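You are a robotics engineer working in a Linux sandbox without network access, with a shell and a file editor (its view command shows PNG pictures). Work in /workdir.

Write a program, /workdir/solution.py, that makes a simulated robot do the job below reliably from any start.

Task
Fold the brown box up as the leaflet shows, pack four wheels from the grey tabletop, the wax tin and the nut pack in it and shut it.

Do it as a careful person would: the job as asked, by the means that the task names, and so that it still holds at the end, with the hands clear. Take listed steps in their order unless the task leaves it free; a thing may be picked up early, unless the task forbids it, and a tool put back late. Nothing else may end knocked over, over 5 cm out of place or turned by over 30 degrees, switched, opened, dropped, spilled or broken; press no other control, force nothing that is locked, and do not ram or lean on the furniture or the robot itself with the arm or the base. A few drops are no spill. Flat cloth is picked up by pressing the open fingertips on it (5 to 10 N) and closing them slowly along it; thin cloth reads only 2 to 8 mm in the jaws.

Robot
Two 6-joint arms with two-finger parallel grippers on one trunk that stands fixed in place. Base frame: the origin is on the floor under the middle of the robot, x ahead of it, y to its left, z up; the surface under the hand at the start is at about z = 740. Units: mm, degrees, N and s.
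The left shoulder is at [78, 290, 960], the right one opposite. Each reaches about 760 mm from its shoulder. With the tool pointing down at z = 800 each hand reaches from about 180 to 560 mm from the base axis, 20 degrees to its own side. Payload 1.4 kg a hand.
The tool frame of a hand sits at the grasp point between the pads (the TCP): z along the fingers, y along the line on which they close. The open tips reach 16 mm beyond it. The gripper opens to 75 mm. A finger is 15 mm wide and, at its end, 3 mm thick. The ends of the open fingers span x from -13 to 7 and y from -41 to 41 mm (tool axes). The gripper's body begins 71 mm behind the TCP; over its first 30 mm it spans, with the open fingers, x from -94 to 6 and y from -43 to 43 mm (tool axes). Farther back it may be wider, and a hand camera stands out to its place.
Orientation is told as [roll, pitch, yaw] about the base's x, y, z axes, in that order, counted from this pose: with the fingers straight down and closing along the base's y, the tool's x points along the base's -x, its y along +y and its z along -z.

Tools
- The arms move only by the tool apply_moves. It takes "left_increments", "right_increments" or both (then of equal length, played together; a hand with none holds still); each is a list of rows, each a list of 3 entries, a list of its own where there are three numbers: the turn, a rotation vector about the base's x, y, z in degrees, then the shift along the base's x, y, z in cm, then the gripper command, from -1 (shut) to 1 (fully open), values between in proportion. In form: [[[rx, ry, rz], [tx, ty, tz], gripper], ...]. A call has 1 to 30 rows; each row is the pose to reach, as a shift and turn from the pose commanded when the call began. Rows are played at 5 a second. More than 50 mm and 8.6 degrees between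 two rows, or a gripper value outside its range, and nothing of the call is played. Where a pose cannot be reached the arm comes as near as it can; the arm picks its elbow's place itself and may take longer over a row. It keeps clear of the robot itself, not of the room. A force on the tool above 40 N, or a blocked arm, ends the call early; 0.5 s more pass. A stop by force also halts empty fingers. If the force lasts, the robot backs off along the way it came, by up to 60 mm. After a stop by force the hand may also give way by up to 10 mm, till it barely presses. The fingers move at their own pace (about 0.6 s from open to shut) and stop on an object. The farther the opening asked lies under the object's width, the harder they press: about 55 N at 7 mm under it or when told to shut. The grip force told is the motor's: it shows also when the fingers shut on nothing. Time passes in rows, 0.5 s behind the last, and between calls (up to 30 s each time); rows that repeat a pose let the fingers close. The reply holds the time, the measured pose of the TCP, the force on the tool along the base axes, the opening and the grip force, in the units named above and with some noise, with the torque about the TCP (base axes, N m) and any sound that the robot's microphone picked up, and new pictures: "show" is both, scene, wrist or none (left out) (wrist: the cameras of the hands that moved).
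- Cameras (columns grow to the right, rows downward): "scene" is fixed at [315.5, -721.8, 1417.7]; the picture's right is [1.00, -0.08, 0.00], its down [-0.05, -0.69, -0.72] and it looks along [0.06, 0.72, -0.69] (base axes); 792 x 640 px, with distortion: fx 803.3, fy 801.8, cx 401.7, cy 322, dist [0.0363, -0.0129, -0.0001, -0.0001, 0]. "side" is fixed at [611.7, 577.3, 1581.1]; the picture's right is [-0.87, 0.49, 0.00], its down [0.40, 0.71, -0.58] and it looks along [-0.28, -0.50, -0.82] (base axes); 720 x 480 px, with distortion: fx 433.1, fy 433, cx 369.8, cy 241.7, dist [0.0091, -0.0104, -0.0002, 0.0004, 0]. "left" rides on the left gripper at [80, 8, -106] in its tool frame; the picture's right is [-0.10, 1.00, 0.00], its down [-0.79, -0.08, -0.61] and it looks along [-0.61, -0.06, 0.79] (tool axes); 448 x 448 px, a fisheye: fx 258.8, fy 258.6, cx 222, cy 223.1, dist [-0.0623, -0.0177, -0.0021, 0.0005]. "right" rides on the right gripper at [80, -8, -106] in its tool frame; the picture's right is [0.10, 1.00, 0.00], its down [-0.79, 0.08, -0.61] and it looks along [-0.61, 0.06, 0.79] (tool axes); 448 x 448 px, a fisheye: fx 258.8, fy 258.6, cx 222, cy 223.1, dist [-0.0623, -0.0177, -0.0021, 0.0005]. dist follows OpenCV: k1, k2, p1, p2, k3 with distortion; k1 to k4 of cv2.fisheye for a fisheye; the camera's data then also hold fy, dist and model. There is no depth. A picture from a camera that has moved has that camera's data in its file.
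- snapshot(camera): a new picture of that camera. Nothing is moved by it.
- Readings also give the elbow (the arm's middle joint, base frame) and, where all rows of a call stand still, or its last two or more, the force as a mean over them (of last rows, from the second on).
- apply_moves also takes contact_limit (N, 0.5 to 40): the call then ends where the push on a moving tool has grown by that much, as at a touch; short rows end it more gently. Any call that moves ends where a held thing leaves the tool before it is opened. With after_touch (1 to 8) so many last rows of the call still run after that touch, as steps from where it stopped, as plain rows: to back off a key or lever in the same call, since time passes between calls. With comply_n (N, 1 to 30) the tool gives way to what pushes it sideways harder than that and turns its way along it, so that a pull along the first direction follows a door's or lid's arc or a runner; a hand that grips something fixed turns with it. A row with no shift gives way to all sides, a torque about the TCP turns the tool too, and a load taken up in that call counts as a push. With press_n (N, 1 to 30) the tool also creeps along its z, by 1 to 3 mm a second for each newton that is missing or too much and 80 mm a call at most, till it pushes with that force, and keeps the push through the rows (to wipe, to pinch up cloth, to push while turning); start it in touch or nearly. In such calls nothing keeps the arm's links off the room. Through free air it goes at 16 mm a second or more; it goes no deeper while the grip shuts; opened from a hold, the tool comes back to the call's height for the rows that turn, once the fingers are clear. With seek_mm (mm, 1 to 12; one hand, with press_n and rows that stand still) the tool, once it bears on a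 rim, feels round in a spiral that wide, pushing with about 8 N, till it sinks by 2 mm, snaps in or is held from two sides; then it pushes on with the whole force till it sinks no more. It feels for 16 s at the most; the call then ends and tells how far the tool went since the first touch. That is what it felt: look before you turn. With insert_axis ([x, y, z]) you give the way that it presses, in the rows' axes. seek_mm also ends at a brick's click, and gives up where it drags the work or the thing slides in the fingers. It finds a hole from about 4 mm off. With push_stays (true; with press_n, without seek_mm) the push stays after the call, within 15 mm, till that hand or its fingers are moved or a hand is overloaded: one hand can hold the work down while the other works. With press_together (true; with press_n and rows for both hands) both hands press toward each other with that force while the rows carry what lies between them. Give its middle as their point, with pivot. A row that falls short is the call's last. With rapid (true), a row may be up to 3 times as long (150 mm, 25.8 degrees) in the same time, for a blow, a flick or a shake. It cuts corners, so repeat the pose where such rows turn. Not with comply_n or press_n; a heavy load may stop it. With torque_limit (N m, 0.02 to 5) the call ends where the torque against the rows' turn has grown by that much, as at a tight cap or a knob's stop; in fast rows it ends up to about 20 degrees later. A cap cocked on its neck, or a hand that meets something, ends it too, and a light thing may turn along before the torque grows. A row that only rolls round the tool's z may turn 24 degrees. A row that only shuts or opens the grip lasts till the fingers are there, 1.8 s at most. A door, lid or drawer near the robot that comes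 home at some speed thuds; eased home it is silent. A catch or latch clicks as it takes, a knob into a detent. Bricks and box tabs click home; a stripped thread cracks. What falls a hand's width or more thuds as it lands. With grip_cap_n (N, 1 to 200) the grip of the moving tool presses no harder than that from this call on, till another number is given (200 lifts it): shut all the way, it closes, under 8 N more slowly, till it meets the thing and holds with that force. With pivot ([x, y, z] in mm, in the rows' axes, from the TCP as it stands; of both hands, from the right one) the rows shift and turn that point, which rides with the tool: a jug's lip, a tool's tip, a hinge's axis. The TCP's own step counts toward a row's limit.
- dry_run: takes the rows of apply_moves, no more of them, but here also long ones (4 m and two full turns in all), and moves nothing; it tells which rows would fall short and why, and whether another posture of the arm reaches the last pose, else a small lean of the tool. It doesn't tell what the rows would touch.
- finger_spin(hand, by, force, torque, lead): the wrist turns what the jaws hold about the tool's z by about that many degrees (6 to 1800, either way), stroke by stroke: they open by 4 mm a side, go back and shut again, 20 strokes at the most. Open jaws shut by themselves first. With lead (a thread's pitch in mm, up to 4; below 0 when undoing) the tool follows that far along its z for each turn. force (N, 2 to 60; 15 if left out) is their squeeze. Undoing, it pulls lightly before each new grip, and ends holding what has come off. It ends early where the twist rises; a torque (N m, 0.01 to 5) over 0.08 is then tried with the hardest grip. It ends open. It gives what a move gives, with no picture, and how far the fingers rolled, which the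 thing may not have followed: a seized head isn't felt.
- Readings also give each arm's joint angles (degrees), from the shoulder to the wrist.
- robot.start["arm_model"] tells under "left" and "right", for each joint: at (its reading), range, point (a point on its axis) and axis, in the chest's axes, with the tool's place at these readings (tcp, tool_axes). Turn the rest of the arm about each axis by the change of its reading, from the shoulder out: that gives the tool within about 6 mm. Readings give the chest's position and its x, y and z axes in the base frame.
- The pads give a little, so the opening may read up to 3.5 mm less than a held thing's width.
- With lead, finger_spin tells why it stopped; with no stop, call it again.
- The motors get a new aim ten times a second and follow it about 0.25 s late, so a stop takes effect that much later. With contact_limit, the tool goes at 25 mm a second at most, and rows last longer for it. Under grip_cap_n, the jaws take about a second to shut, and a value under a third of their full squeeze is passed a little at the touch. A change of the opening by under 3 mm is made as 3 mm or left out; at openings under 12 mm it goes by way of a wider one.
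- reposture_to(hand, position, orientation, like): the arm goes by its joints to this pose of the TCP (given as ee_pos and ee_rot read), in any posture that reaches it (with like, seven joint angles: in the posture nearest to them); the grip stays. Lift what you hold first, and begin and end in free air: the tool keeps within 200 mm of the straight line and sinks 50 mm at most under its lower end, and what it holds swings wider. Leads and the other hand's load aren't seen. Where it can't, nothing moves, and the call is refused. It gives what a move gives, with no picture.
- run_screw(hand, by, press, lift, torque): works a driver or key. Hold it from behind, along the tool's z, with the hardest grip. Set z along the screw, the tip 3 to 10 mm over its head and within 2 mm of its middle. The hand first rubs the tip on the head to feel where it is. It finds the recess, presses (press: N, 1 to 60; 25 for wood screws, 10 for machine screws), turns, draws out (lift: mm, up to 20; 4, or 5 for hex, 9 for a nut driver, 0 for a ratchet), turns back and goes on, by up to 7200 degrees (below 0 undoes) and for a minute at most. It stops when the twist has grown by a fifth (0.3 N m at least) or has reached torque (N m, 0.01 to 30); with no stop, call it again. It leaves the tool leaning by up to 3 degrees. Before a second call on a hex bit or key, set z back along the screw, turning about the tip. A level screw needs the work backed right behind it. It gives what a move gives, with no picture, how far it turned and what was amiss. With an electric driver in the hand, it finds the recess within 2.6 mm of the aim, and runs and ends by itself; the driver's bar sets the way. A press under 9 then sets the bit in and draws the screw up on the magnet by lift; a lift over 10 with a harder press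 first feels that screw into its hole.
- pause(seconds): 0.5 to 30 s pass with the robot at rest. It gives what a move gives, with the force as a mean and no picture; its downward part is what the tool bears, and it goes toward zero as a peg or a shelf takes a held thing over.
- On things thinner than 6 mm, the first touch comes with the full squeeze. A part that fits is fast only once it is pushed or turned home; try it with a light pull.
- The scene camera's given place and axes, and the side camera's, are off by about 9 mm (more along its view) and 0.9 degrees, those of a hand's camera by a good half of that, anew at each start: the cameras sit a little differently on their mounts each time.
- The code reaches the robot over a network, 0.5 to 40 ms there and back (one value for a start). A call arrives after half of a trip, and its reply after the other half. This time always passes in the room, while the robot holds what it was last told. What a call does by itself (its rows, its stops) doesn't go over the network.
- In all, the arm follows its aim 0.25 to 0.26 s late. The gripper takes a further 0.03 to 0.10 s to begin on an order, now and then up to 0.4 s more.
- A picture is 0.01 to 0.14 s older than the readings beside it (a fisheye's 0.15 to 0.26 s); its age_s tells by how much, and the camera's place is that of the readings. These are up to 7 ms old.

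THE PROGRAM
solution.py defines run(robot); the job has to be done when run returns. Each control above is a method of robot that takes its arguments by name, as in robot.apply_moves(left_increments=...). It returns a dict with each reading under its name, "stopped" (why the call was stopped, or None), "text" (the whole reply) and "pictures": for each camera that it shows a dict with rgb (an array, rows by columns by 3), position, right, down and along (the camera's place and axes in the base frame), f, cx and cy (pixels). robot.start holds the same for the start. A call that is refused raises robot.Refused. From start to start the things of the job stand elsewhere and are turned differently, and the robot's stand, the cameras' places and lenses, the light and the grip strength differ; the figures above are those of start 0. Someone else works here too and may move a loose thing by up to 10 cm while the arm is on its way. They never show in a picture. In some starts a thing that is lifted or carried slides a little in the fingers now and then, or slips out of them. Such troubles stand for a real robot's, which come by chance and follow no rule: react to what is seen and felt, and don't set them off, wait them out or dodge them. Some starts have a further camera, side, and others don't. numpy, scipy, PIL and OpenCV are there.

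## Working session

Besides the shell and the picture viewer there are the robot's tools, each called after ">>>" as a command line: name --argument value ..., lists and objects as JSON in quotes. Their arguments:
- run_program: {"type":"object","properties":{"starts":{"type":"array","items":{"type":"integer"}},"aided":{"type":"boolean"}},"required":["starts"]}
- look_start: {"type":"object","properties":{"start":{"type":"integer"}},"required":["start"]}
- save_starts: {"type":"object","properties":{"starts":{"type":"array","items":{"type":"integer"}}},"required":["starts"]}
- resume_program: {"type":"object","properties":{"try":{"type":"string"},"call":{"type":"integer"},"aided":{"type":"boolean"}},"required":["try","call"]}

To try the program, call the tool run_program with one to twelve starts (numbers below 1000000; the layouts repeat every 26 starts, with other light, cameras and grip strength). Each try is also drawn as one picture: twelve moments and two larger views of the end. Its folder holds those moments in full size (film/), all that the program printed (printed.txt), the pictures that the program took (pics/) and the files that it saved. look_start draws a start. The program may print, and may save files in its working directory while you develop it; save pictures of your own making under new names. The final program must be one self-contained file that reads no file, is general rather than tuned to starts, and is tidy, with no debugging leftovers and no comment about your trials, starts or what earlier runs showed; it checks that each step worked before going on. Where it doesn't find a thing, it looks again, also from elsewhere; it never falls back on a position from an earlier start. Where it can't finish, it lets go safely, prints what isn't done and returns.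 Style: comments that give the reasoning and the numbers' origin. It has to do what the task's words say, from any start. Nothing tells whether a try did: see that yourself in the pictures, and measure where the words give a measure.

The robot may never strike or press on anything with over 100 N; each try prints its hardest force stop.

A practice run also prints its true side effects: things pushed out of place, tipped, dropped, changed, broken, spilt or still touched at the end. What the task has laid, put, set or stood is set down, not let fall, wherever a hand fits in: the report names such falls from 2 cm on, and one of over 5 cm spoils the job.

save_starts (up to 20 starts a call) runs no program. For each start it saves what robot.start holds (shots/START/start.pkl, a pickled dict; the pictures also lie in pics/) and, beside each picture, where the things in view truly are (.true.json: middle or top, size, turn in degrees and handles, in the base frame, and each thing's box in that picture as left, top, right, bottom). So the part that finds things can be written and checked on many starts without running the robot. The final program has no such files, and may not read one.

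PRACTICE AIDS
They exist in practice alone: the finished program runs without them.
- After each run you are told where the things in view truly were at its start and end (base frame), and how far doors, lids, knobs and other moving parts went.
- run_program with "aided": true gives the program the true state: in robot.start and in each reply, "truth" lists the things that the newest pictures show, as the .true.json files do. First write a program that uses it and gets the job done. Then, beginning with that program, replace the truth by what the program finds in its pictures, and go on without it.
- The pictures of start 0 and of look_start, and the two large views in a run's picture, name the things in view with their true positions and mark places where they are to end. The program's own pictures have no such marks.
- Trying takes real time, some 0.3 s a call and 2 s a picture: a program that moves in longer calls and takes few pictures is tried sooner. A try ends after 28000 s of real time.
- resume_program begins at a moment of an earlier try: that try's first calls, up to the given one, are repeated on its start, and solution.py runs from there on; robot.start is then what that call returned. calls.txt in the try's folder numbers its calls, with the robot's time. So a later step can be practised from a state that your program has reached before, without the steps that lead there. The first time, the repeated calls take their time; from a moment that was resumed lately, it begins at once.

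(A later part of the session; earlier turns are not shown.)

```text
truly, at the start (base frame, mm): brown box middle [439.0, 23.0, 741.0], turned -98.0 degrees; wheel middle [470.0, 291.0, 754.0], turned -54.0 degrees; brown box inside top [440.0, 23.0, 743.0], turned -98.0 degrees; wheel middle [518.0, 416.0, 754.0], turned -27.0 degrees; wheel middle [345.0, 385.0, 754.0], turned -78.0 degrees; wheel middle [353.0, 274.0, 754.0], turned -63.0 degrees; wax tin middle [409.0, -253.0, 753.0], turned 144.0 degrees; nut pack middle [629.0, -227.0, 751.0], turned -140.0 degrees; brown box left front ear middle [351.0, 172.0, 741.0], turned to -0.0 degrees (shut 90.0, open 0.0); brown box left side middle [457.0, 158.0, 741.0], turned to 0.0 degrees (shut 90.0, open 0.0); brown box front wall middle [333.0, 37.0, 741.0], turned to -0.0 degrees (shut 90.0, open 0.0); brown box wall top middle [306.0, 41.0, 741.0], turned to -0.0 degrees (shut 90.0, open 0.0); brown box inner wall middle [279.0, 45.0, 741.0], turned to -0.0 degrees (shut 90.0, open 0.0); brown box left back ear middle [562.0, 143.0, 741.0], turned to 0.0 degrees (shut 90.0, open 0.0); brown box back wall middle [544.0, 8.0, 741.0], turned to -0.0 degrees (shut 90.0, open 0.0); brown box right front ear middle [314.0, -97.0, 741.0], turned to -0.0 degrees (shut 90.0, open 0.0)
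truly, at the end (base frame, mm): brown box middle [421.0, -36.0, 741.0], turned 153.0 degrees; brown box inside top [420.0, -37.0, 743.0], turned 153.0 degrees; brown box right side middle [322.0, 15.0, 766.0], turned to 89.9 degrees (shut 90.0, open 0.0); brown box right lid wing middle [324.0, 9.0, 770.0], turned to 90.2 degrees (shut 90.0, open 0.0); brown box wall top middle [457.0, 34.0, 791.0], turned to 83.9 degrees (shut 90.0, open 0.0); brown box front wall middle [458.0, 37.0, 766.0], turned to 89.4 degrees (shut 90.0, open 0.0); brown box inner wall middle [455.0, 31.0, 767.0], turned to 95.2 degrees (shut 90.0, open 0.0); brown box lid flap middle [453.0, 27.0, 767.0], turned to 86.5 degrees (shut 90.0, open 0.0); brown box lid middle [418.0, -42.0, 789.0], turned to 93.3 degrees (shut 90.0, open 0.0); brown box back wall middle [384.0, -109.0, 766.0], turned to 87.9 degrees (shut 90.0, open 0.0); brown box left side middle [520.0, -87.0, 766.0], turned to 89.7 degrees (shut 90.0, open 0.0)
truly, parts that move: brown box left front ear turns from 90 (shut) to 0 (open) degrees: -0 at the start, -4.8 to 156.3 on the way, 89.6 at the end; brown box left side turns from 90 (shut) to 0 (open) degrees: 0 at the start, 0 to 137.8 on the way, 89.7 at the end; brown box front wall turns from 90 (shut) to 0 (open) degrees: -0 at the start, -0 to 91.4 on the way, 89.4 at the end; brown box wall top turns from 90 (shut) to 0 (open) degrees: -0 at the start, -0 to 94.2 on the way, 83.9 at the end; brown box inner wall turns from 90 (shut) to 0 (open) degrees: -0 at the start, -0 to 110.9 on the way, 95.2 at the end; brown box left back ear turns from 90 (shut) to 0 (open) degrees: 0 at the start, -5 to 159.7 on the way, 92.4 at the end; brown box back wall turns from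 90 (shut) to 0 (open) degrees: -0 at the start, -1.5 to 89.2 on the way, 87.9 at the end; brown box right front ear turns from 90 (shut) to 0 (open) degrees: -0 at the start, -10.8 to 156 on the way, 89.6 at the end
trying again, since the right hand does not hold the right lid wing
Done: the box is folded, packed and shut.

start 2011: the program ran to its end; ended at 1654 s after 797 calls; force stops 0; side effects: none; picture: runs/073_start2011/film.png
truly, at the start (base frame, mm): brown box middle [359.0, -108.0, 741.0], turned -114.0 degrees; wheel middle [587.0, 22.0, 754.0], turned -83.0 degrees; brown box inside top [361.0, -109.0, 743.0], turned -114.0 degrees; wheel middle [390.0, 258.0, 754.0], turned -83.0 degrees; wheel middle [395.0, 110.0, 754.0], turned -98.0 degrees; wheel middle [506.0, 192.0, 754.0], turned -45.0 degrees; wax tin middle [314.0, -350.0, 753.0], turned 40.0 degrees; nut pack middle [491.0, -391.0, 751.0], turned 65.0 degrees; brown box left front ear middle [317.0, 60.0, 741.0], turned to -0.0 degrees (shut 90.0, open 0.0); brown box right side middle [303.0, -232.0, 741.0], turned to 0.0 degrees (shut 90.0, open 0.0); brown box right back ear middle [400.0, -276.0, 741.0], turned to 0.0 degrees (shut 90.0, open 0.0); brown box left side middle [415.0, 16.0, 741.0], turned to 0.0 degrees (shut 90.0, open 0.0); brown box back wall middle [456.0, -152.0, 741.0], turned to -0.0 degrees (shut 90.0, open 0.0); brown box right front ear middle [205.0, -188.0, 741.0], turned to -0.0 degrees (shut 90.0, open 0.0); brown box front wall middle [262.0, -65.0, 741.0], turned to -0.0 degrees (shut 90.0, open 0.0); brown box wall top middle [237.0, -53.0, 741.0], turned to -0.0 degrees (shut 90.0, open 0.0)
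truly, at the end (base frame, mm): brown box middle [432.0, -17.0, 741.0], turned 154.0 degrees; brown box inside top [431.0, -18.0, 743.0], turned 154.0 degrees; brown box right front ear middle [392.0, 90.0, 766.0], turned to 89.6 degrees (shut 90.0, open 0.0); brown box right side middle [331.0, 32.0, 766.0], turned to 89.7 degrees (shut 90.0, open 0.0); brown box right lid wing middle [333.0, 26.0, 768.0], turned to 89.3 degrees (shut 90.0, open 0.0); brown box wall top middle [466.0, 54.0, 791.0], turned to 87.6 degrees (shut 90.0, open 0.0); brown box front wall middle [467.0, 57.0, 766.0], turned to 89.4 degrees (shut 90.0, open 0.0); brown box inner wall middle [464.0, 50.0, 767.0], turned to 91.6 degrees (shut 90.0, open 0.0); brown box lid flap middle [462.0, 46.0, 764.0], turned to 84.8 degrees (shut 90.0, open 0.0); brown box lid middle [429.0, -23.0, 787.0], turned to 94.9 degrees (shut 90.0, open 0.0); brown box back wall middle [396.0, -91.0, 766.0], turned to 87.6 degrees (shut 90.0, open 0.0); brown box left side middle [532.0, -65.0, 766.0], turned to 89.7 degrees (shut 90.0, open 0.0)
truly, parts that move: brown box left front ear turns from 90 (shut) to 0 (open) degrees: -0 at the start, -6.8 to 156.5 on the way, 89.6 at the end; brown box right side turns from 90 (shut) to 0 (open) degrees: 0 at the start, 0 to 140.6 on the way, 89.7 at the end; brown box right back ear turns from 90 (shut) to 0 (open) degrees: 0 at the start, -11.9 to 159.7 on the way, 89.6 at the end; brown box left side turns from 90 (shut) to 0 (open) degrees: 0 at the start, 0 to 139.2 on the way, 89.7 at the end; brown box back wall turns from 90 (shut) to 0 (open) degrees: -0 at the start, -1.6 to 90.6 on the way, 87.6 at the end; brown box right front ear turns from 90 (shut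) to 0 (open) degrees: -0 at the start, -9.6 to 156.8 on the way, 89.6 at the end; brown box front wall turns from 90 (shut) to 0 (open) degrees: -0 at the start, -3.3 to 91.4 on the way, 89.4 at the end; brown box wall top turns from 90 (shut) to 0 (open) degrees: -0 at the start, -0 to 95.4 on the way, 87.6 at the end
trying again, since the left hand does not hold the front wall
Done: the box is folded, packed and shut.

start 2015: the program ran to its end; ended at 1367 s after 598 calls; force stops 0; side effects: none; picture: runs/073_start2015/film.png
truly, at the start (base frame, mm): brown box middle [401.0, -60.0, 741.0], turned -107.0 degrees; wheel middle [578.0, 245.0, 754.0], turned -51.0 degrees; brown box inside top [403.0, -61.0, 743.0], turned -107.0 degrees; wheel middle [479.0, 235.0, 754.0], turned -101.0 degrees; wheel middle [563.0, 141.0, 754.0], turned -56.0 degrees; wheel middle [463.0, 153.0, 754.0], turned -89.0 degrees; wax tin middle [531.0, -391.0, 753.0], turned -110.0 degrees; nut pack middle [640.0, -337.0, 751.0], turned 19.0 degrees; brown box right back ear middle [462.0, -221.0, 741.0], turned to 0.0 degrees (shut 90.0, open 0.0); brown box right side middle [361.0, -190.0, 741.0], turned to 0.0 degrees (shut 90.0, open 0.0); brown box right front ear middle [259.0, -158.0, 741.0], turned to -0.0 degrees (shut 90.0, open 0.0); brown box right lid wing middle [565.0, -243.0, 741.0], turned to 0.0 degrees (shut 90.0, open 0.0)
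truly, at the end (base frame, mm): brown box middle [417.0, -30.0, 741.0], turned 152.0 degrees; brown box inside top [416.0, -32.0, 743.0], turned 152.0 degrees; brown box right front ear middle [381.0, 78.0, 766.0], turned to 89.6 degrees (shut 90.0, open 0.0); brown box right side middle [318.0, 23.0, 766.0], turned to 89.7 degrees (shut 90.0, open 0.0); brown box right lid wing middle [320.0, 17.0, 768.0], turned to 87.9 degrees (shut 90.0, open 0.0); brown box wall top middle [454.0, 39.0, 791.0], turned to 89.5 degrees (shut 90.0, open 0.0); brown box front wall middle [456.0, 42.0, 766.0], turned to 89.4 degrees (shut 90.0, open 0.0); brown box inner wall middle [452.0, 35.0, 767.0], turned to 89.7 degrees (shut 90.0, open 0.0); brown box lid flap middle [450.0, 31.0, 764.0], turned to 84.9 degrees (shut 90.0, open 0.0); brown box lid middle [413.0, -37.0, 787.0], turned to 94.8 degrees (shut 90.0, open 0.0); brown box back wall middle [377.0, -103.0, 766.0], turned to 87.6 degrees (shut 90.0, open 0.0); brown box left lid wing middle [508.0, -85.0, 768.0], turned to 90.0 degrees (shut 90.0, open 0.0); brown box left side middle [515.0, -83.0, 766.0], turned to 89.7 degrees (shut 90.0, open 0.0)
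truly, parts that move: brown box right back ear turns from 90 (shut) to 0 (open) degrees: 0 at the start, -14.7 to 164 on the way, 95 at the end; brown box right side turns from 90 (shut) to 0 (open) degrees: 0 at the start, 0 to 141.9 on the way, 89.7 at the end; brown box right front ear turns from 90 (shut) to 0 (open) degrees: -0 at the start, -12.3 to 156.6 on the way, 89.6 at the end; brown box right lid wing turns from 90 (shut) to 0 (open) degrees: 0 at the start, 0 to 155.2 on the way, 87.9 at the end; brown box left front ear turns from 90 (shut) to 0 (open) degrees: -0 at the start, -5.7 to 155.2 on the way, 89.6 at the end; brown box front wall turns from 90 (shut) to 0 (open) degrees: -0 at the start, -0 to 91.3 on the way, 89.4 at the end; brown box wall top turns from 90 (shut) to 0 (open) degrees: -0 at the start, -0 to 93.4 on the way, 89.5 at the end; brown box left side turns from 90 (shut) to 0 (open) degrees: 0 at the start, 0 to 138.4 on the way, 89.7 at the end
Done: the box is folded, packed and shut.

start 2019: the program ran to its end; ended at 1352 s after 604 calls; force stops 0; side effects: none; picture: runs/073_start2019/film.png
truly, at the start (base frame, mm): brown box middle [313.0, -52.0, 741.0], turned -94.0 degrees; wheel middle [466.0, 158.0, 754.0], turned -65.0 degrees; brown box inside top [314.0, -52.0, 743.0], turned -94.0 degrees; wheel middle [347.0, 165.0, 754.0], turned -89.0 degrees; wheel middle [471.0, 325.0, 754.0], turned -57.0 degrees; wheel middle [368.0, 261.0, 754.0], turned -99.0 degrees; wax tin middle [321.0, -308.0, 753.0], turned 71.0 degrees; nut pack middle [429.0, -270.0, 751.0], turned 140.0 degrees; brown box right side middle [304.0, -188.0, 741.0], turned to 0.0 degrees (shut 90.0, open 0.0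); brown box right back ear middle [410.0, -195.0, 741.0], turned to 0.0 degrees (shut 90.0, open 0.0); brown box left side middle [321.0, 84.0, 741.0], turned to 0.0 degrees (shut 90.0, open 0.0); brown box back wall middle [419.0, -59.0, 741.0], turned to -0.0 degrees (shut 90.0, open 0.0); brown box left back ear middle [427.0, 77.0, 741.0], turned to 0.0 degrees (shut 90.0, open 0.0); brown box right lid wing middle [515.0, -191.0, 741.0], turned to 0.0 degrees (shut 90.0, open 0.0); brown box right front ear middle [197.0, -181.0, 741.0], turned to -0.0 degrees (shut 90.0, open 0.0); brown box left front ear middle [214.0, 90.0, 741.0], turned to -0.0 degrees (shut 90.0, open 0.0)
truly, at the end (base frame, mm): brown box middle [425.0, -26.0, 741.0], turned 154.0 degrees; brown box inside top [424.0, -28.0, 743.0], turned 154.0 degrees; brown box right side middle [324.0, 22.0, 766.0], turned to 89.7 degrees (shut 90.0, open 0.0); brown box right lid wing middle [327.0, 16.0, 769.0], turned to 90.6 degrees (shut 90.0, open 0.0); brown box wall top middle [459.0, 45.0, 791.0], turned to 84.5 degrees (shut 90.0, open 0.0); brown box front wall middle [460.0, 48.0, 766.0], turned to 89.4 degrees (shut 90.0, open 0.0); brown box inner wall middle [457.0, 41.0, 767.0], turned to 94.7 degrees (shut 90.0, open 0.0); brown box lid flap middle [455.0, 37.0, 765.0], turned to 85.3 degrees (shut 90.0, open 0.0); brown box lid middle [422.0, -32.0, 788.0], turned to 94.4 degrees (shut 90.0, open 0.0); brown box back wall middle [389.0, -101.0, 766.0], turned to 87.7 degrees (shut 90.0, open 0.0); leaflet middle [648.0, 350.0, 873.0], turned -92.0 degrees; brown box left side middle [526.0, -74.0, 766.0], turned to 89.7 degrees (shut 90.0, open 0.0)
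truly, parts that move: brown box right side turns from 90 (shut) to 0 (open) degrees: 0 at the start, 0 to 141 on the way, 89.7 at the end; brown box right back ear turns from 90 (shut) to 0 (open) degrees: 0 at the start, -12.6 to 162.5 on the way, 94.2 at the end; brown box left side turns from 90 (shut) to 0 (open) degrees: 0 at the start, 0 to 139.4 on the way, 89.7 at the end; brown box back wall turns from 90 (shut) to 0 (open) degrees: -0 at the start, -1.5 to 87.8 on the way, 87.7 at the end; brown box left back ear turns from 90 (shut) to 0 (open) degrees: 0 at the start, -7.3 to 162.2 on the way, 90.6 at the end; brown box right lid wing turns from 90 (shut) to 0 (open) degrees: 0 at the start, 0 to 155.4 on the way, 90.6 at the end; brown box right front ear turns from 90 (shut) to 0 (open) degrees: -0 at the start, -10.4 to 156.4 on the way, 89.6 at the end; brown box left front ear turns from 90 (shut) to 0 (open) degrees: -0 at the start, -7 to 156.1 on the way, 89.6 at the end
Done: the box is folded, packed and shut.

start 2020: the program ran to its end; ended at 1653 s after 746 calls; force stops 0; side effects: none; picture: runs/073_start2020/film.png
truly, at the start (base frame, mm): brown box middle [318.0, -8.0, 741.0], turned -89.0 degrees; wheel middle [461.0, 366.0, 754.0], turned -66.0 degrees; brown box inside top [320.0, -8.0, 743.0], turned -89.0 degrees; wheel middle [317.0, 309.0, 754.0], turned -54.0 degrees; wheel middle [265.0, 203.0, 754.0], turned -77.0 degrees; wheel middle [468.0, 241.0, 754.0], turned -55.0 degrees; wax tin middle [308.0, -276.0, 753.0], turned 166.0 degrees; nut pack middle [397.0, -317.0, 751.0], turned 1.0 degrees; brown box left side middle [315.0, 129.0, 741.0], turned to 0.0 degrees (shut 90.0, open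 0.0); brown box front wall middle [212.0, -10.0, 741.0], turned to -0.0 degrees (shut 90.0, open 0.0); brown box left back ear middle [420.0, 131.0, 741.0], turned to 0.0 degrees (shut 90.0, open 0.0); brown box right side middle [321.0, -144.0, 741.0], turned to 0.0 degrees (shut 90.0, open 0.0); brown box right front ear middle [214.0, -146.0, 741.0], turned to -0.0 degrees (shut 90.0, open 0.0); brown box wall top middle [184.0, -11.0, 741.0], turned to -0.0 degrees (shut 90.0, open 0.0); brown box inner wall middle [156.0, -11.0, 741.0], turned to -0.0 degrees (shut 90.0, open 0.0); brown box left front ear middle [207.0, 126.0, 741.0], turned to -0.0 degrees (shut 90.0, open 0.0)
truly, at the end (base frame, mm): brown box middle [418.0, -12.0, 741.0], turned 156.0 degrees; brown box inside top [417.0, -14.0, 743.0], turned 156.0 degrees; brown box right side middle [316.0, 33.0, 766.0], turned to 89.7 degrees (shut 90.0, open 0.0); brown box right lid wing middle [319.0, 27.0, 768.0], turned to 90.8 degrees (shut 90.0, open 0.0); brown box wall top middle [450.0, 60.0, 791.0], turned to 86.7 degrees (shut 90.0, open 0.0); brown box front wall middle [451.0, 63.0, 766.0], turned to 89.4 degrees (shut 90.0, open 0.0); brown box inner wall middle [448.0, 56.0, 767.0], turned to 92.5 degrees (shut 90.0, open 0.0); brown box lid flap middle [447.0, 52.0, 764.0], turned to 85.0 degrees (shut 90.0, open 0.0); brown box lid middle [415.0, -19.0, 787.0], turned to 94.7 degrees (shut 90.0, open 0.0); brown box back wall middle [384.0, -88.0, 766.0], turned to 87.6 degrees (shut 90.0, open 0.0); brown box left side middle [520.0, -58.0, 766.0], turned to 89.7 degrees (shut 90.0, open 0.0)
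truly, parts that move: brown box left side turns from 90 (shut) to 0 (open) degrees: 0 at the start, 0 to 137.7 on the way, 89.7 at the end; brown box front wall turns from 90 (shut) to 0 (open) degrees: -0 at the start, -0 to 91.4 on the way, 89.4 at the end; brown box left back ear turns from 90 (shut) to 0 (open) degrees: 0 at the start, -4.8 to 161.8 on the way, 89.8 at the end; brown box right side turns from 90 (shut) to 0 (open) degrees: 0 at the start, 0 to 140.6 on the way, 89.7 at the end; brown box right front ear turns from 90 (shut) to 0 (open) degrees: -0 at the start, -9.7 to 159.8 on the way, 89.6 at the end; brown box wall top turns from 90 (shut) to 0 (open) degrees: -0 at the start, -0 to 93.8 on the way, 86.7 at the end; brown box inner wall turns from 90 (shut) to 0 (open) degrees: -0 at the start, -4 to 109.9 on the way, 92.5 at the end; brown box left front ear turns from 90 (shut) to 0 (open) degrees: -0 at the start, -4.6 to 156.1 on the way, 89.6 at the end
trying again, since the left hand does not hold the front wall
trying again, since the wheel is no longer where it was seen
trying again, since the wheel is no longer where it was seen
trying again, since the wheel is no longer where it was seen
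trying again, since the wheel is no longer where it was seen
trying again, since the wheel is no longer where it was seen
trying again, since the wheel is no longer where it was seen
trying again, since the wheel is no longer where it was seen
trying again, since the wheel is no longer where it was seen
Done: the box is folded, packed and shut.

start 2025: the program ran to its end; ended at 1341 s after 591 calls; force stops 0; side effects: none; picture: runs/073_start2025/film.png
truly, at the start (base frame, mm): brown box middle [374.0, 26.0, 741.0], turned -122.0 degrees; wheel middle [519.0, 330.0, 754.0], turned -25.0 degrees; brown box inside top [375.0, 25.0, 743.0], turned -122.0 degrees; wheel middle [426.0, 321.0, 754.0], turned -97.0 degrees; wheel middle [491.0, 233.0, 754.0], turned -74.0 degrees; wheel middle [410.0, 240.0, 754.0], turned -90.0 degrees; wax tin middle [595.0, -299.0, 753.0], turned -30.0 degrees; nut pack middle [446.0, -372.0, 751.0], turned 153.0 degrees; brown box right lid wing middle [484.0, -193.0, 741.0], turned to 0.0 degrees (shut 90.0, open 0.0); brown box right back ear middle [391.0, -145.0, 741.0], turned to 0.0 degrees (shut 90.0, open 0.0); brown box left front ear middle [356.0, 198.0, 741.0], turned to -0.0 degrees (shut 90.0, open 0.0); brown box right side middle [301.0, -89.0, 741.0], turned to 0.0 degrees (shut 90.0, open 0.0)
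truly, at the end (base frame, mm): brown box middle [436.0, -27.0, 741.0], turned 154.0 degrees; brown box inside top [435.0, -28.0, 743.0], turned 154.0 degrees; brown box right side middle [335.0, 21.0, 766.0], turned to 89.7 degrees (shut 90.0, open 0.0); brown box right lid wing middle [337.0, 15.0, 768.0], turned to 90.3 degrees (shut 90.0, open 0.0); brown box wall top middle [470.0, 44.0, 791.0], turned to 82.1 degrees (shut 90.0, open 0.0); brown box front wall middle [471.0, 47.0, 766.0], turned to 89.5 degrees (shut 90.0, open 0.0); brown box inner wall middle [468.0, 41.0, 767.0], turned to 97.0 degrees (shut 90.0, open 0.0); brown box lid flap middle [466.0, 36.0, 764.0], turned to 84.9 degrees (shut 90.0, open 0.0); brown box lid middle [433.0, -33.0, 787.0], turned to 94.9 degrees (shut 90.0, open 0.0); brown box back wall middle [400.0, -101.0, 766.0], turned to 87.6 degrees (shut 90.0, open 0.0); brown box left side middle [537.0, -75.0, 766.0], turned to 89.7 degrees (shut 90.0, open 0.0)
truly, parts that move: brown box right lid wing turns from 90 (shut) to 0 (open) degrees: 0 at the start, 0 to 155.2 on the way, 90.3 at the end; brown box right back ear turns from 90 (shut) to 0 (open) degrees: 0 at the start, -12.4 to 162.4 on the way, 94.4 at the end; brown box left front ear turns from 90 (shut) to 0 (open) degrees: -0 at the start, -5.2 to 157.7 on the way, 89.6 at the end; brown box right side turns from 90 (shut) to 0 (open) degrees: 0 at the start, 0 to 140.9 on the way, 89.7 at the end; brown box front wall turns from 90 (shut) to 0 (open) degrees: -0 at the start, -0 to 91.5 on the way, 89.5 at the end; brown box wall top turns from 90 (shut) to 0 (open) degrees: -0 at the start, -0 to 89.4 on the way, 82.1 at the end; brown box inner wall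 turns from 90 (shut) to 0 (open) degrees: -0 at the start, -0 to 110.7 on the way, 97 at the end; brown box left side turns from 90 (shut) to 0 (open) degrees: 0 at the start, 0 to 138 on the way, 89.7 at the end
trying again, since the nut pack is not between the jaws
Done: the box is folded, packed and shut.
```

```bash
cd /workdir
cat dev/verify.py; python3 dev/verify.py 073 left 3 400 4; ls runs/073_start2020 runs/073_start2020/pics | head -20; ls runs/073_start2020/pics | wc -l
```

```text
import sys,glob,os
from PIL import Image, ImageDraw
run,cam,k,w,cols=sys.argv[1],sys.argv[2],int(sys.argv[3]),int(sys.argv[4]),int(sys.argv[5])
ims=[]
for d in sorted(glob.glob('runs/%s_*'%run)):
    f=sorted(glob.glob(d+'/pics/*_%s.png'%cam),key=lambda p:int(os.path.basename(p).split('_')[0]))[-k]
    im=Image.open(f).convert('RGB')
    if len(sys.argv)>6: im=im.crop(tuple(map(int,sys.argv[6].split(','))))
    im=im.resize((w,int(im.height*w/im.width)),Image.LANCZOS)
    ImageDraw.Draw(im).text((3,3),d.split('_')[1]+' '+os.path.basename(f)[:-4],fill=(255,255,0)); ims.append(im)
h=max(i.height for i in ims); rows=(len(ims)+cols-1)//cols
W=Image.new('RGB',(cols*w,rows*h))
for i,im in enumerate(ims): W.paste(im,(i%cols*w,i//cols*h))
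W.save('dev/v_%s_%d.png'%(cam,k)); print(W.size)
(1600, 1200)
runs/073_start2020:
calls.txt
film
film.png
pics
printed.txt
solution.py

runs/073_start2020/pics:
000_left.json
000_left.png
000_right.json
000_right.png
000_scene.json
000_scene.png
000_side.json
000_side.png
001_left.json
001_left.png
001_right.json
444
```

View /workdir/dev/v_left_3.png

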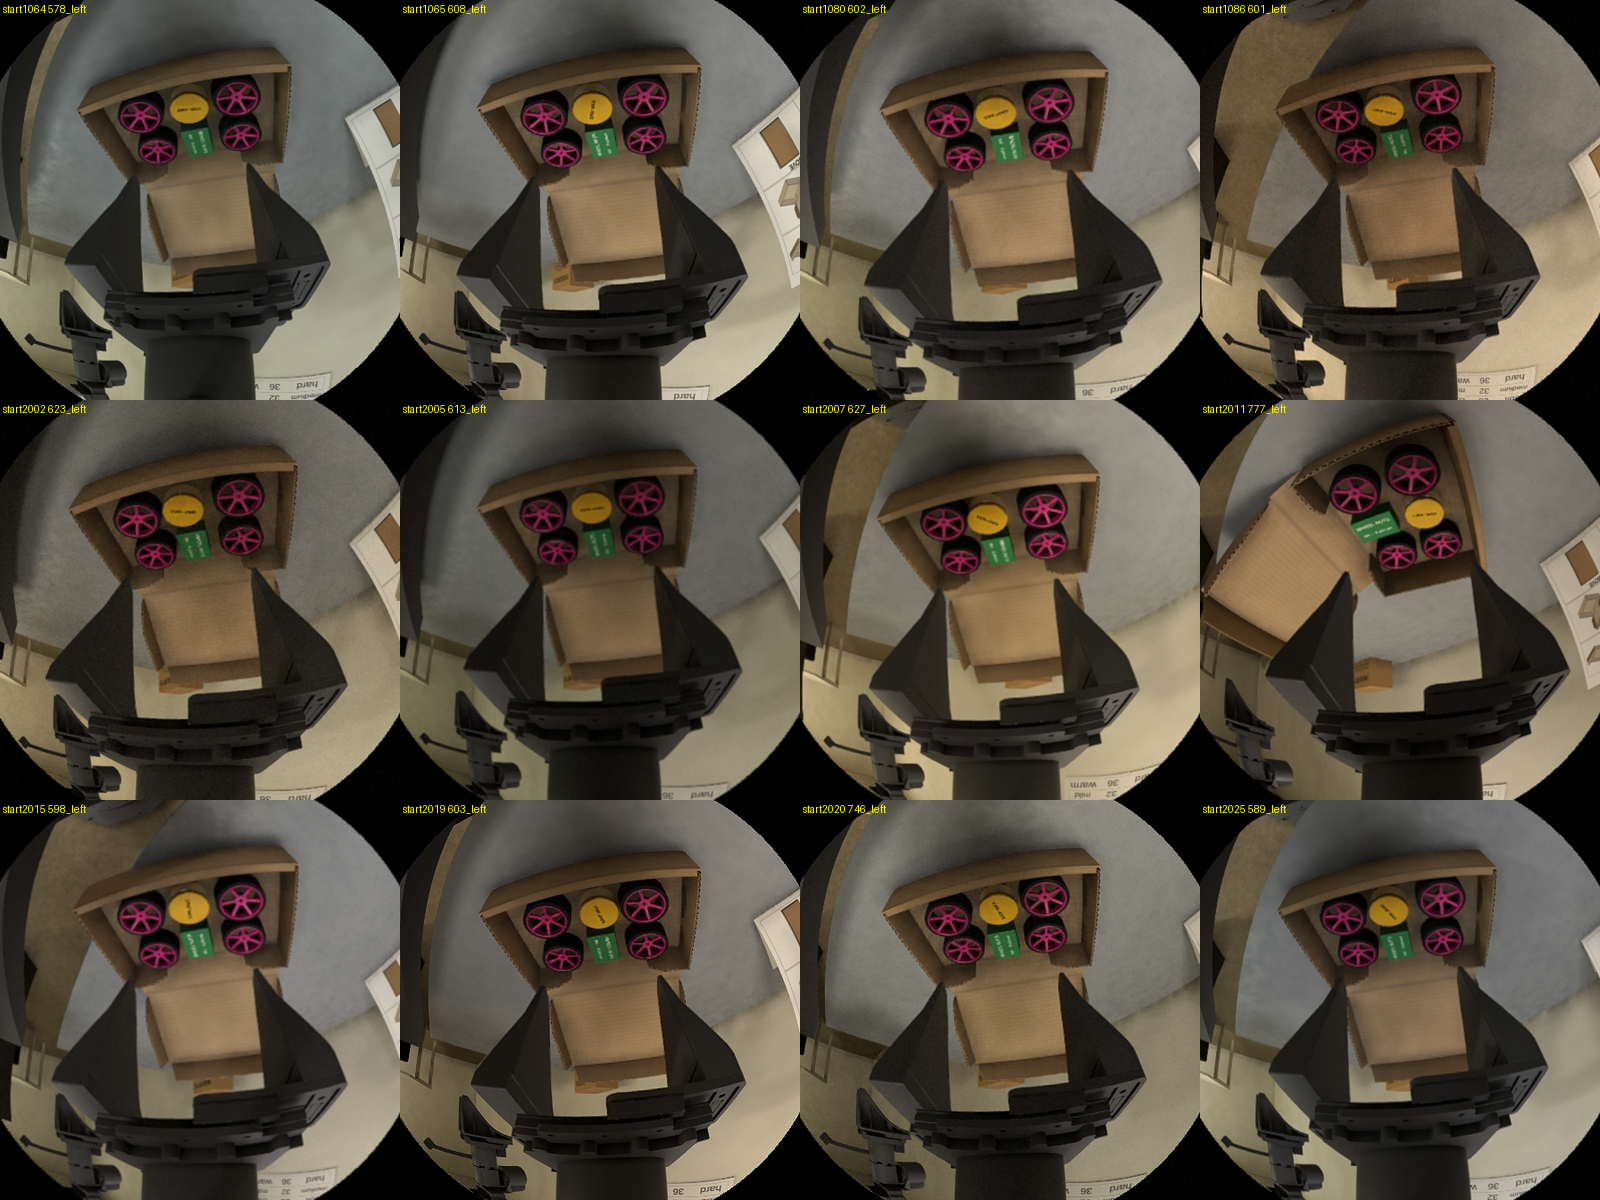

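```bash
cd /workdir; python3 dev/verify.py 073 left 1 300 6; head -3 runs/073_start2020/calls.txt | cut -c1-300; cat dev/mont.py; for s in 2020 2011; do echo; ls runs/073_start$s/pics/*_left.png | sed 's/.*\///; s/_left.png//' | tr '\n' ' '; done; grep -n -i "stop" runs/073_start2002/calls.txt | cut -c1-250 | head
```

```text
(1800, 600)
1 1.8 s apply_moves
2 3.6 s apply_moves
3 6.1 s apply_moves
import sys,glob,os
from PIL import Image, ImageDraw
# mont.py run cols scale item[:crop] ...
run=sorted(glob.glob('runs/%s*'%sys.argv[1]))[-1]; cols=int(sys.argv[2]); w=int(sys.argv[3])
ims=[]
crop=None
for it in sys.argv[4:]:
    if it.startswith('c='):
        crop=tuple(map(int,it[2:].split(','))) if len(it)>2 else None; continue
    fs=sorted(glob.glob(run+'/pics/'+it+'.png') or glob.glob(run+'/'+it+'.png'))
    for f in fs:
        im=Image.open(f).convert('RGB')
        if crop: im=im.crop(crop)
        im=im.resize((w,int(im.height*w/im.width)),Image.LANCZOS)
        ImageDraw.Draw(im).text((3,3),os.path.basename(f)[:-4],fill=(255,255,0)); ims.append(im)
h=max(i.height for i in ims); rows=(len(ims)+cols-1)//cols
W=Image.new('RGB',(cols*w,rows*h))
for i,im in enumerate(ims): W.paste(im,(i%cols*w,i//cols*h))
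W.save('dev/v.png'); print(W.size)

000 001 006 007 009 018 019 034 082 123 135 165 184 203 216 226 265 278 338 353 371 389 403 432 462 490 517 531 537 541 542 547 555 559 560 565 573 577 578 583 591 595 601 605 611 615 621 625 631 635 641 645 651 655 661 665 671 675 676 677 682 690 694 697 702 710 728 746 760 789 
000 001 006 008 009 018 020 033 035 048 050 051 065 108 148 159 188 207 225 238 248 311 323 330 342 352 395 407 461 475 492 509 523 551 580 608 635 649 655 659 660 665 673 677 678 683 691 695 696 701 709 713 714 719 727 745 763 777 807 837 
```

View /workdir/dev/v_left_1.png

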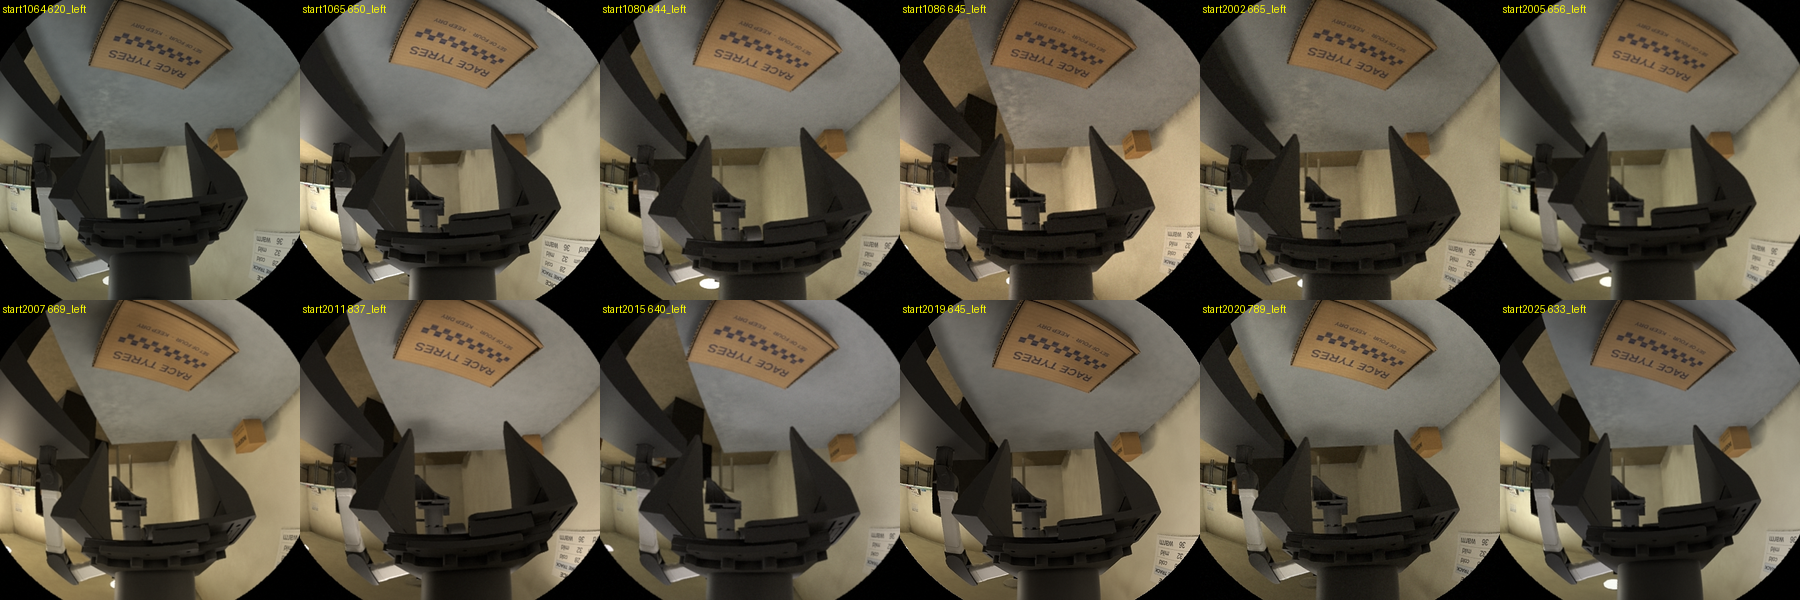

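```bash
cd /workdir; python3 dev/mont.py 073_start2020 5 360 577_left 578_left 583_left 591_left 595_left 601_left 605_left 661_left 665_left 671_left 675_left 676_left 677_left 682_left 690_left; cp dev/v.png dev/v1.png; python3 dev/mont.py 073_start2011 4 448 777_left 807_left 837_left '80[5-9]_right' '80[3-9]_scene' '80[3-9]_side'; ls runs/073_start2011/pics | tail -32 | tr '\n' ' '
```

```text
(1800, 1080)
(1792, 896)
761_scene.json 761_scene.png 762_side.json 762_side.png 763_left.json 763_left.png 765_right.json 765_right.png 775_scene.json 775_scene.png 776_side.json 776_side.png 777_left.json 777_left.png 779_right.json 779_right.png 805_scene.json 805_scene.png 806_side.json 806_side.png 807_left.json 807_left.png 809_right.json 809_right.png 835_scene.json 835_scene.png 836_side.json 836_side.png 837_left.json 837_left.png 839_right.json 839_right.png 
```

View /workdir/dev/v1.png

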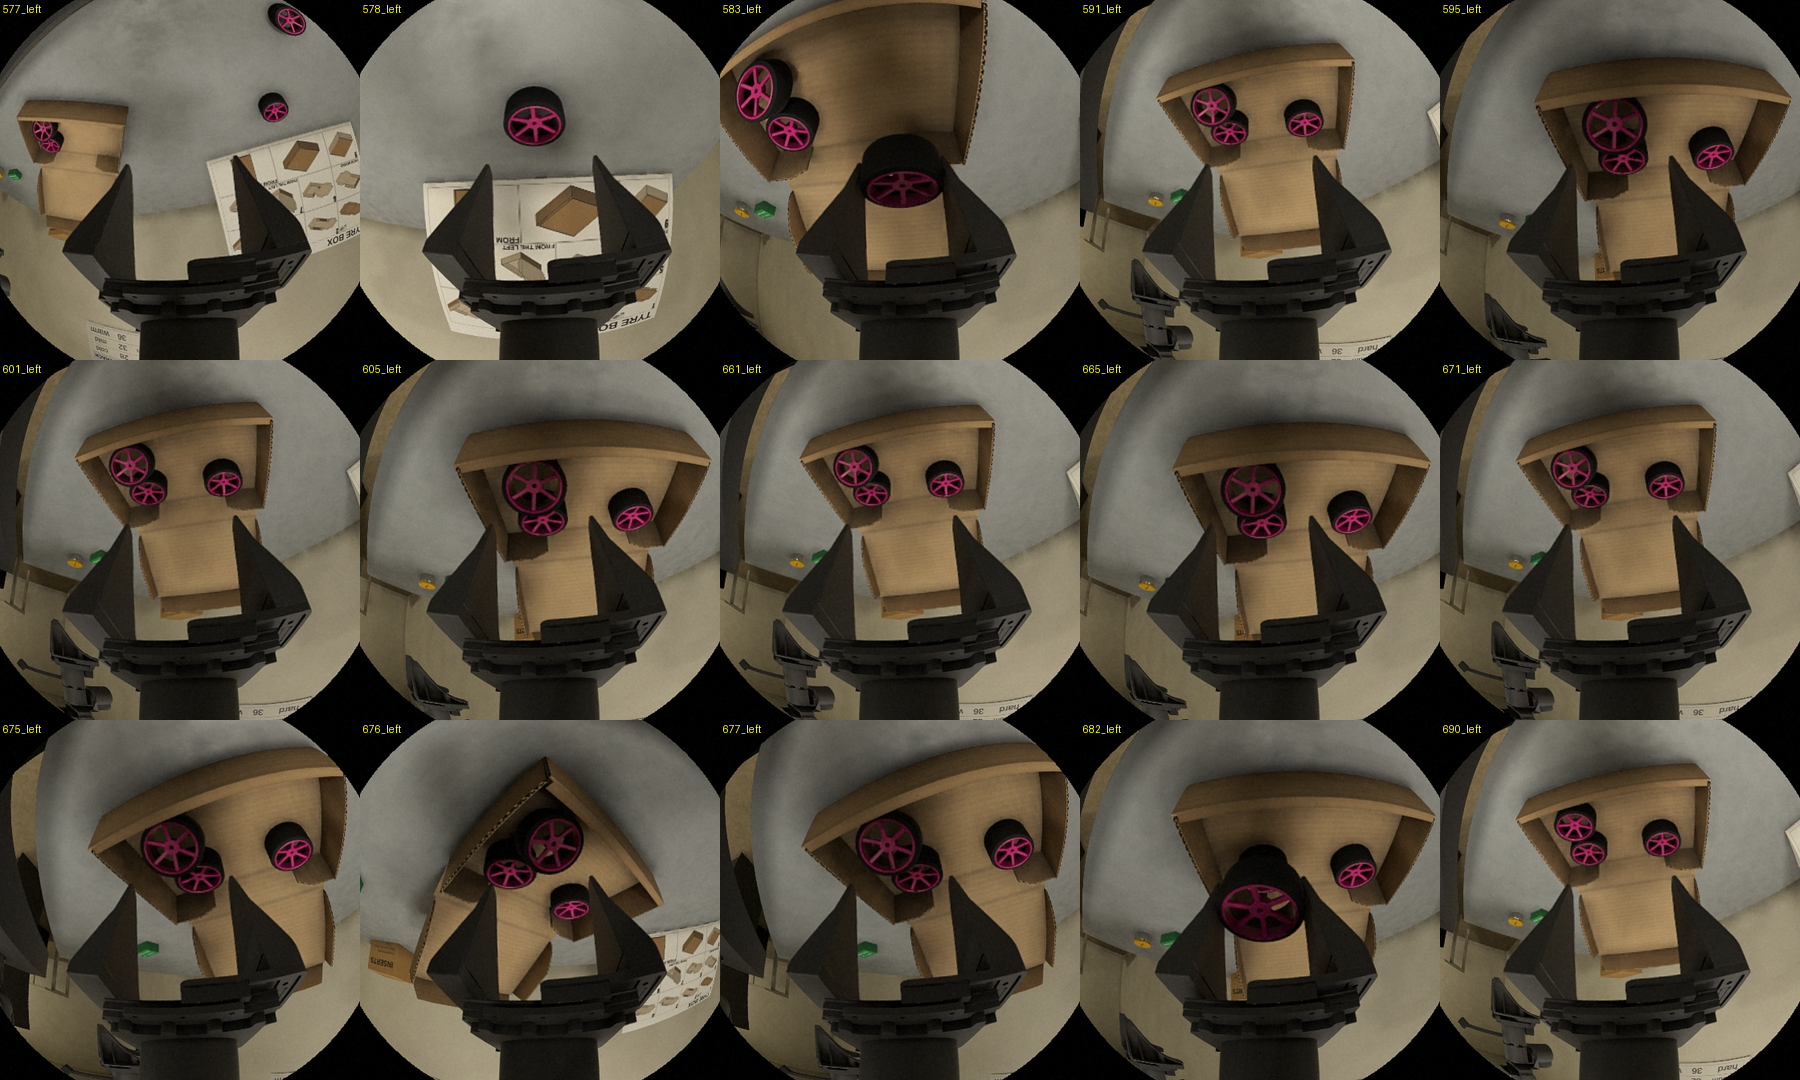

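View /workdir/dev/v.png

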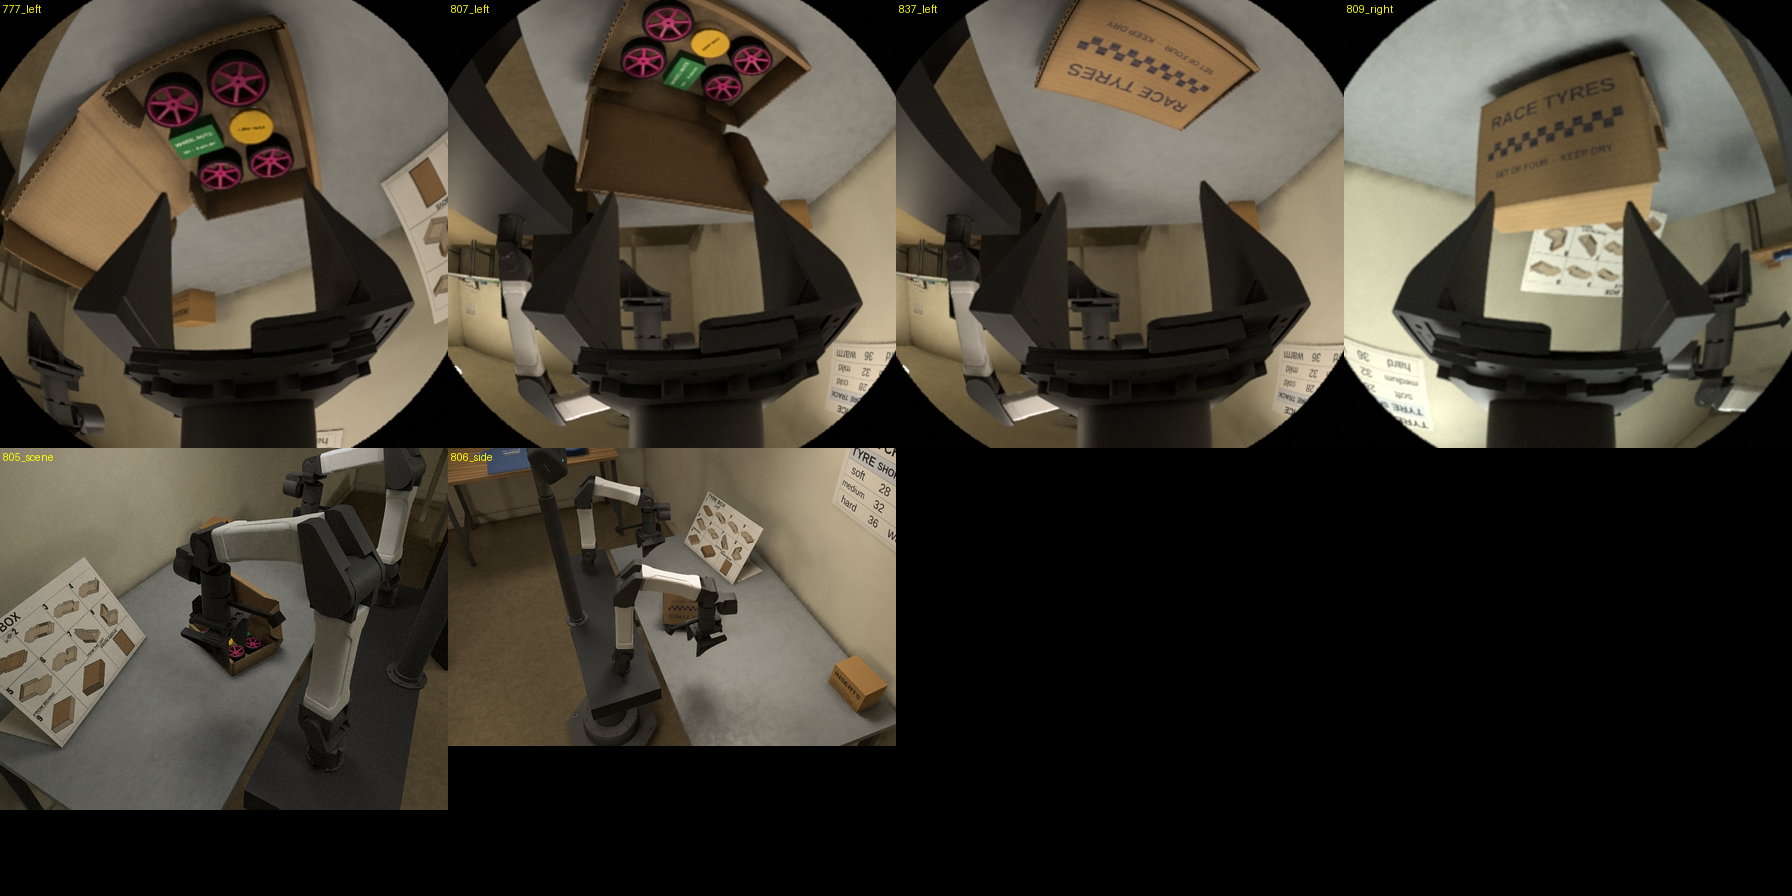

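```bash
cd /workdir; python3 dev/mont.py 073_start2020 4 448 542_left 547_left 555_left 559_left 560_left 565_left 573_left 575_right; sed -n '/^class Thing/,$p' src/b_see.py
```

```text
(1792, 896)
class Thing(NamedTuple):
    name: str
    place: np.ndarray   # the middle of its underside
    yaw: float          # of its length
    doubt: float        # how far off the place may be

    def rim(self):
        """Points round its upper edge."""
        length, width, height = KINDS[self.name].size
        ring = A([[cos(a), sin(a), 0] for a in range(0, 360, 15)])
        if length != width:
            ring /= np.abs(ring).max(1, keepdims=True)
        return self.place + height * Z + ring * [length / 2, width / 2, 0] @ turn(self.yaw * Z).T


def find_things(view, name, base=TABLE):
    """The things of this kind that stand at that height. The coloured part is mapped onto the planes of its
    top and of its bottom; what both maps share is its ground plan, free of the sides that the camera sees."""
    kind, step = KINDS[name], 1.5
    red, green, blue = np.moveaxis(np.log(view.rgb + 0.04), -1, 0)
    hue = np.stack([red - green, green - blue], -1)
    mask = np.minimum(hue - kind.least, kind.most - hue).min(-1) - (view.rgb.max(2) < 0.15)
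    grid, plan = table_grid(step), True
    for depth in {0, kind.mark[2]}:
        points = grid + (base - TABLE + kind.size[2] - depth) * Z
        plan = plan & view.inside(points) & (sample(mask, view.pixels(points)) > 0)
    things = []
    for contour in cv2.findContours(plan.astype(np.uint8), cv2.RETR_EXTERNAL, cv2.CHAIN_APPROX_NONE)[0]:
        corners = cv2.boxPoints(cv2.minAreaRect(contour))[:, ::-1] * step + grid[0, 0, :2]
        length, width = sorted((corners[1] - corners[0], corners[2] - corners[1]), key=np.linalg.norm, reverse=True)
        misfit = np.abs(np.linalg.norm([length, width], axis=1) + step - kind.mark[:2]).max()
        if np.linalg.norm(width) > 10 and misfit < 35:
            place = A([*corners.mean(0), base])
            doubt = misfit / 2 + np.linalg.norm(place - view.eye) / 150      # a part may be hidden; views err by 0.4 degrees
            things.append(Thing(name, place, np.degrees(np.arctan2(length[1], length[0])), doubt))
    return things


def merged(things):
    """Of several sightings of one thing the surest is kept. Two things of a kind are more than 42 mm apart."""
    kept = []
    for thing in sorted(things, key=lambda thing: thing.doubt):
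        same = [other for other in kept if other.name == thing.name]
        if len(same) < KINDS[thing.name].count and all(np.linalg.norm(other.place - thing.place) > 42 for other in same):
            kept.append(thing)
    return kept
```

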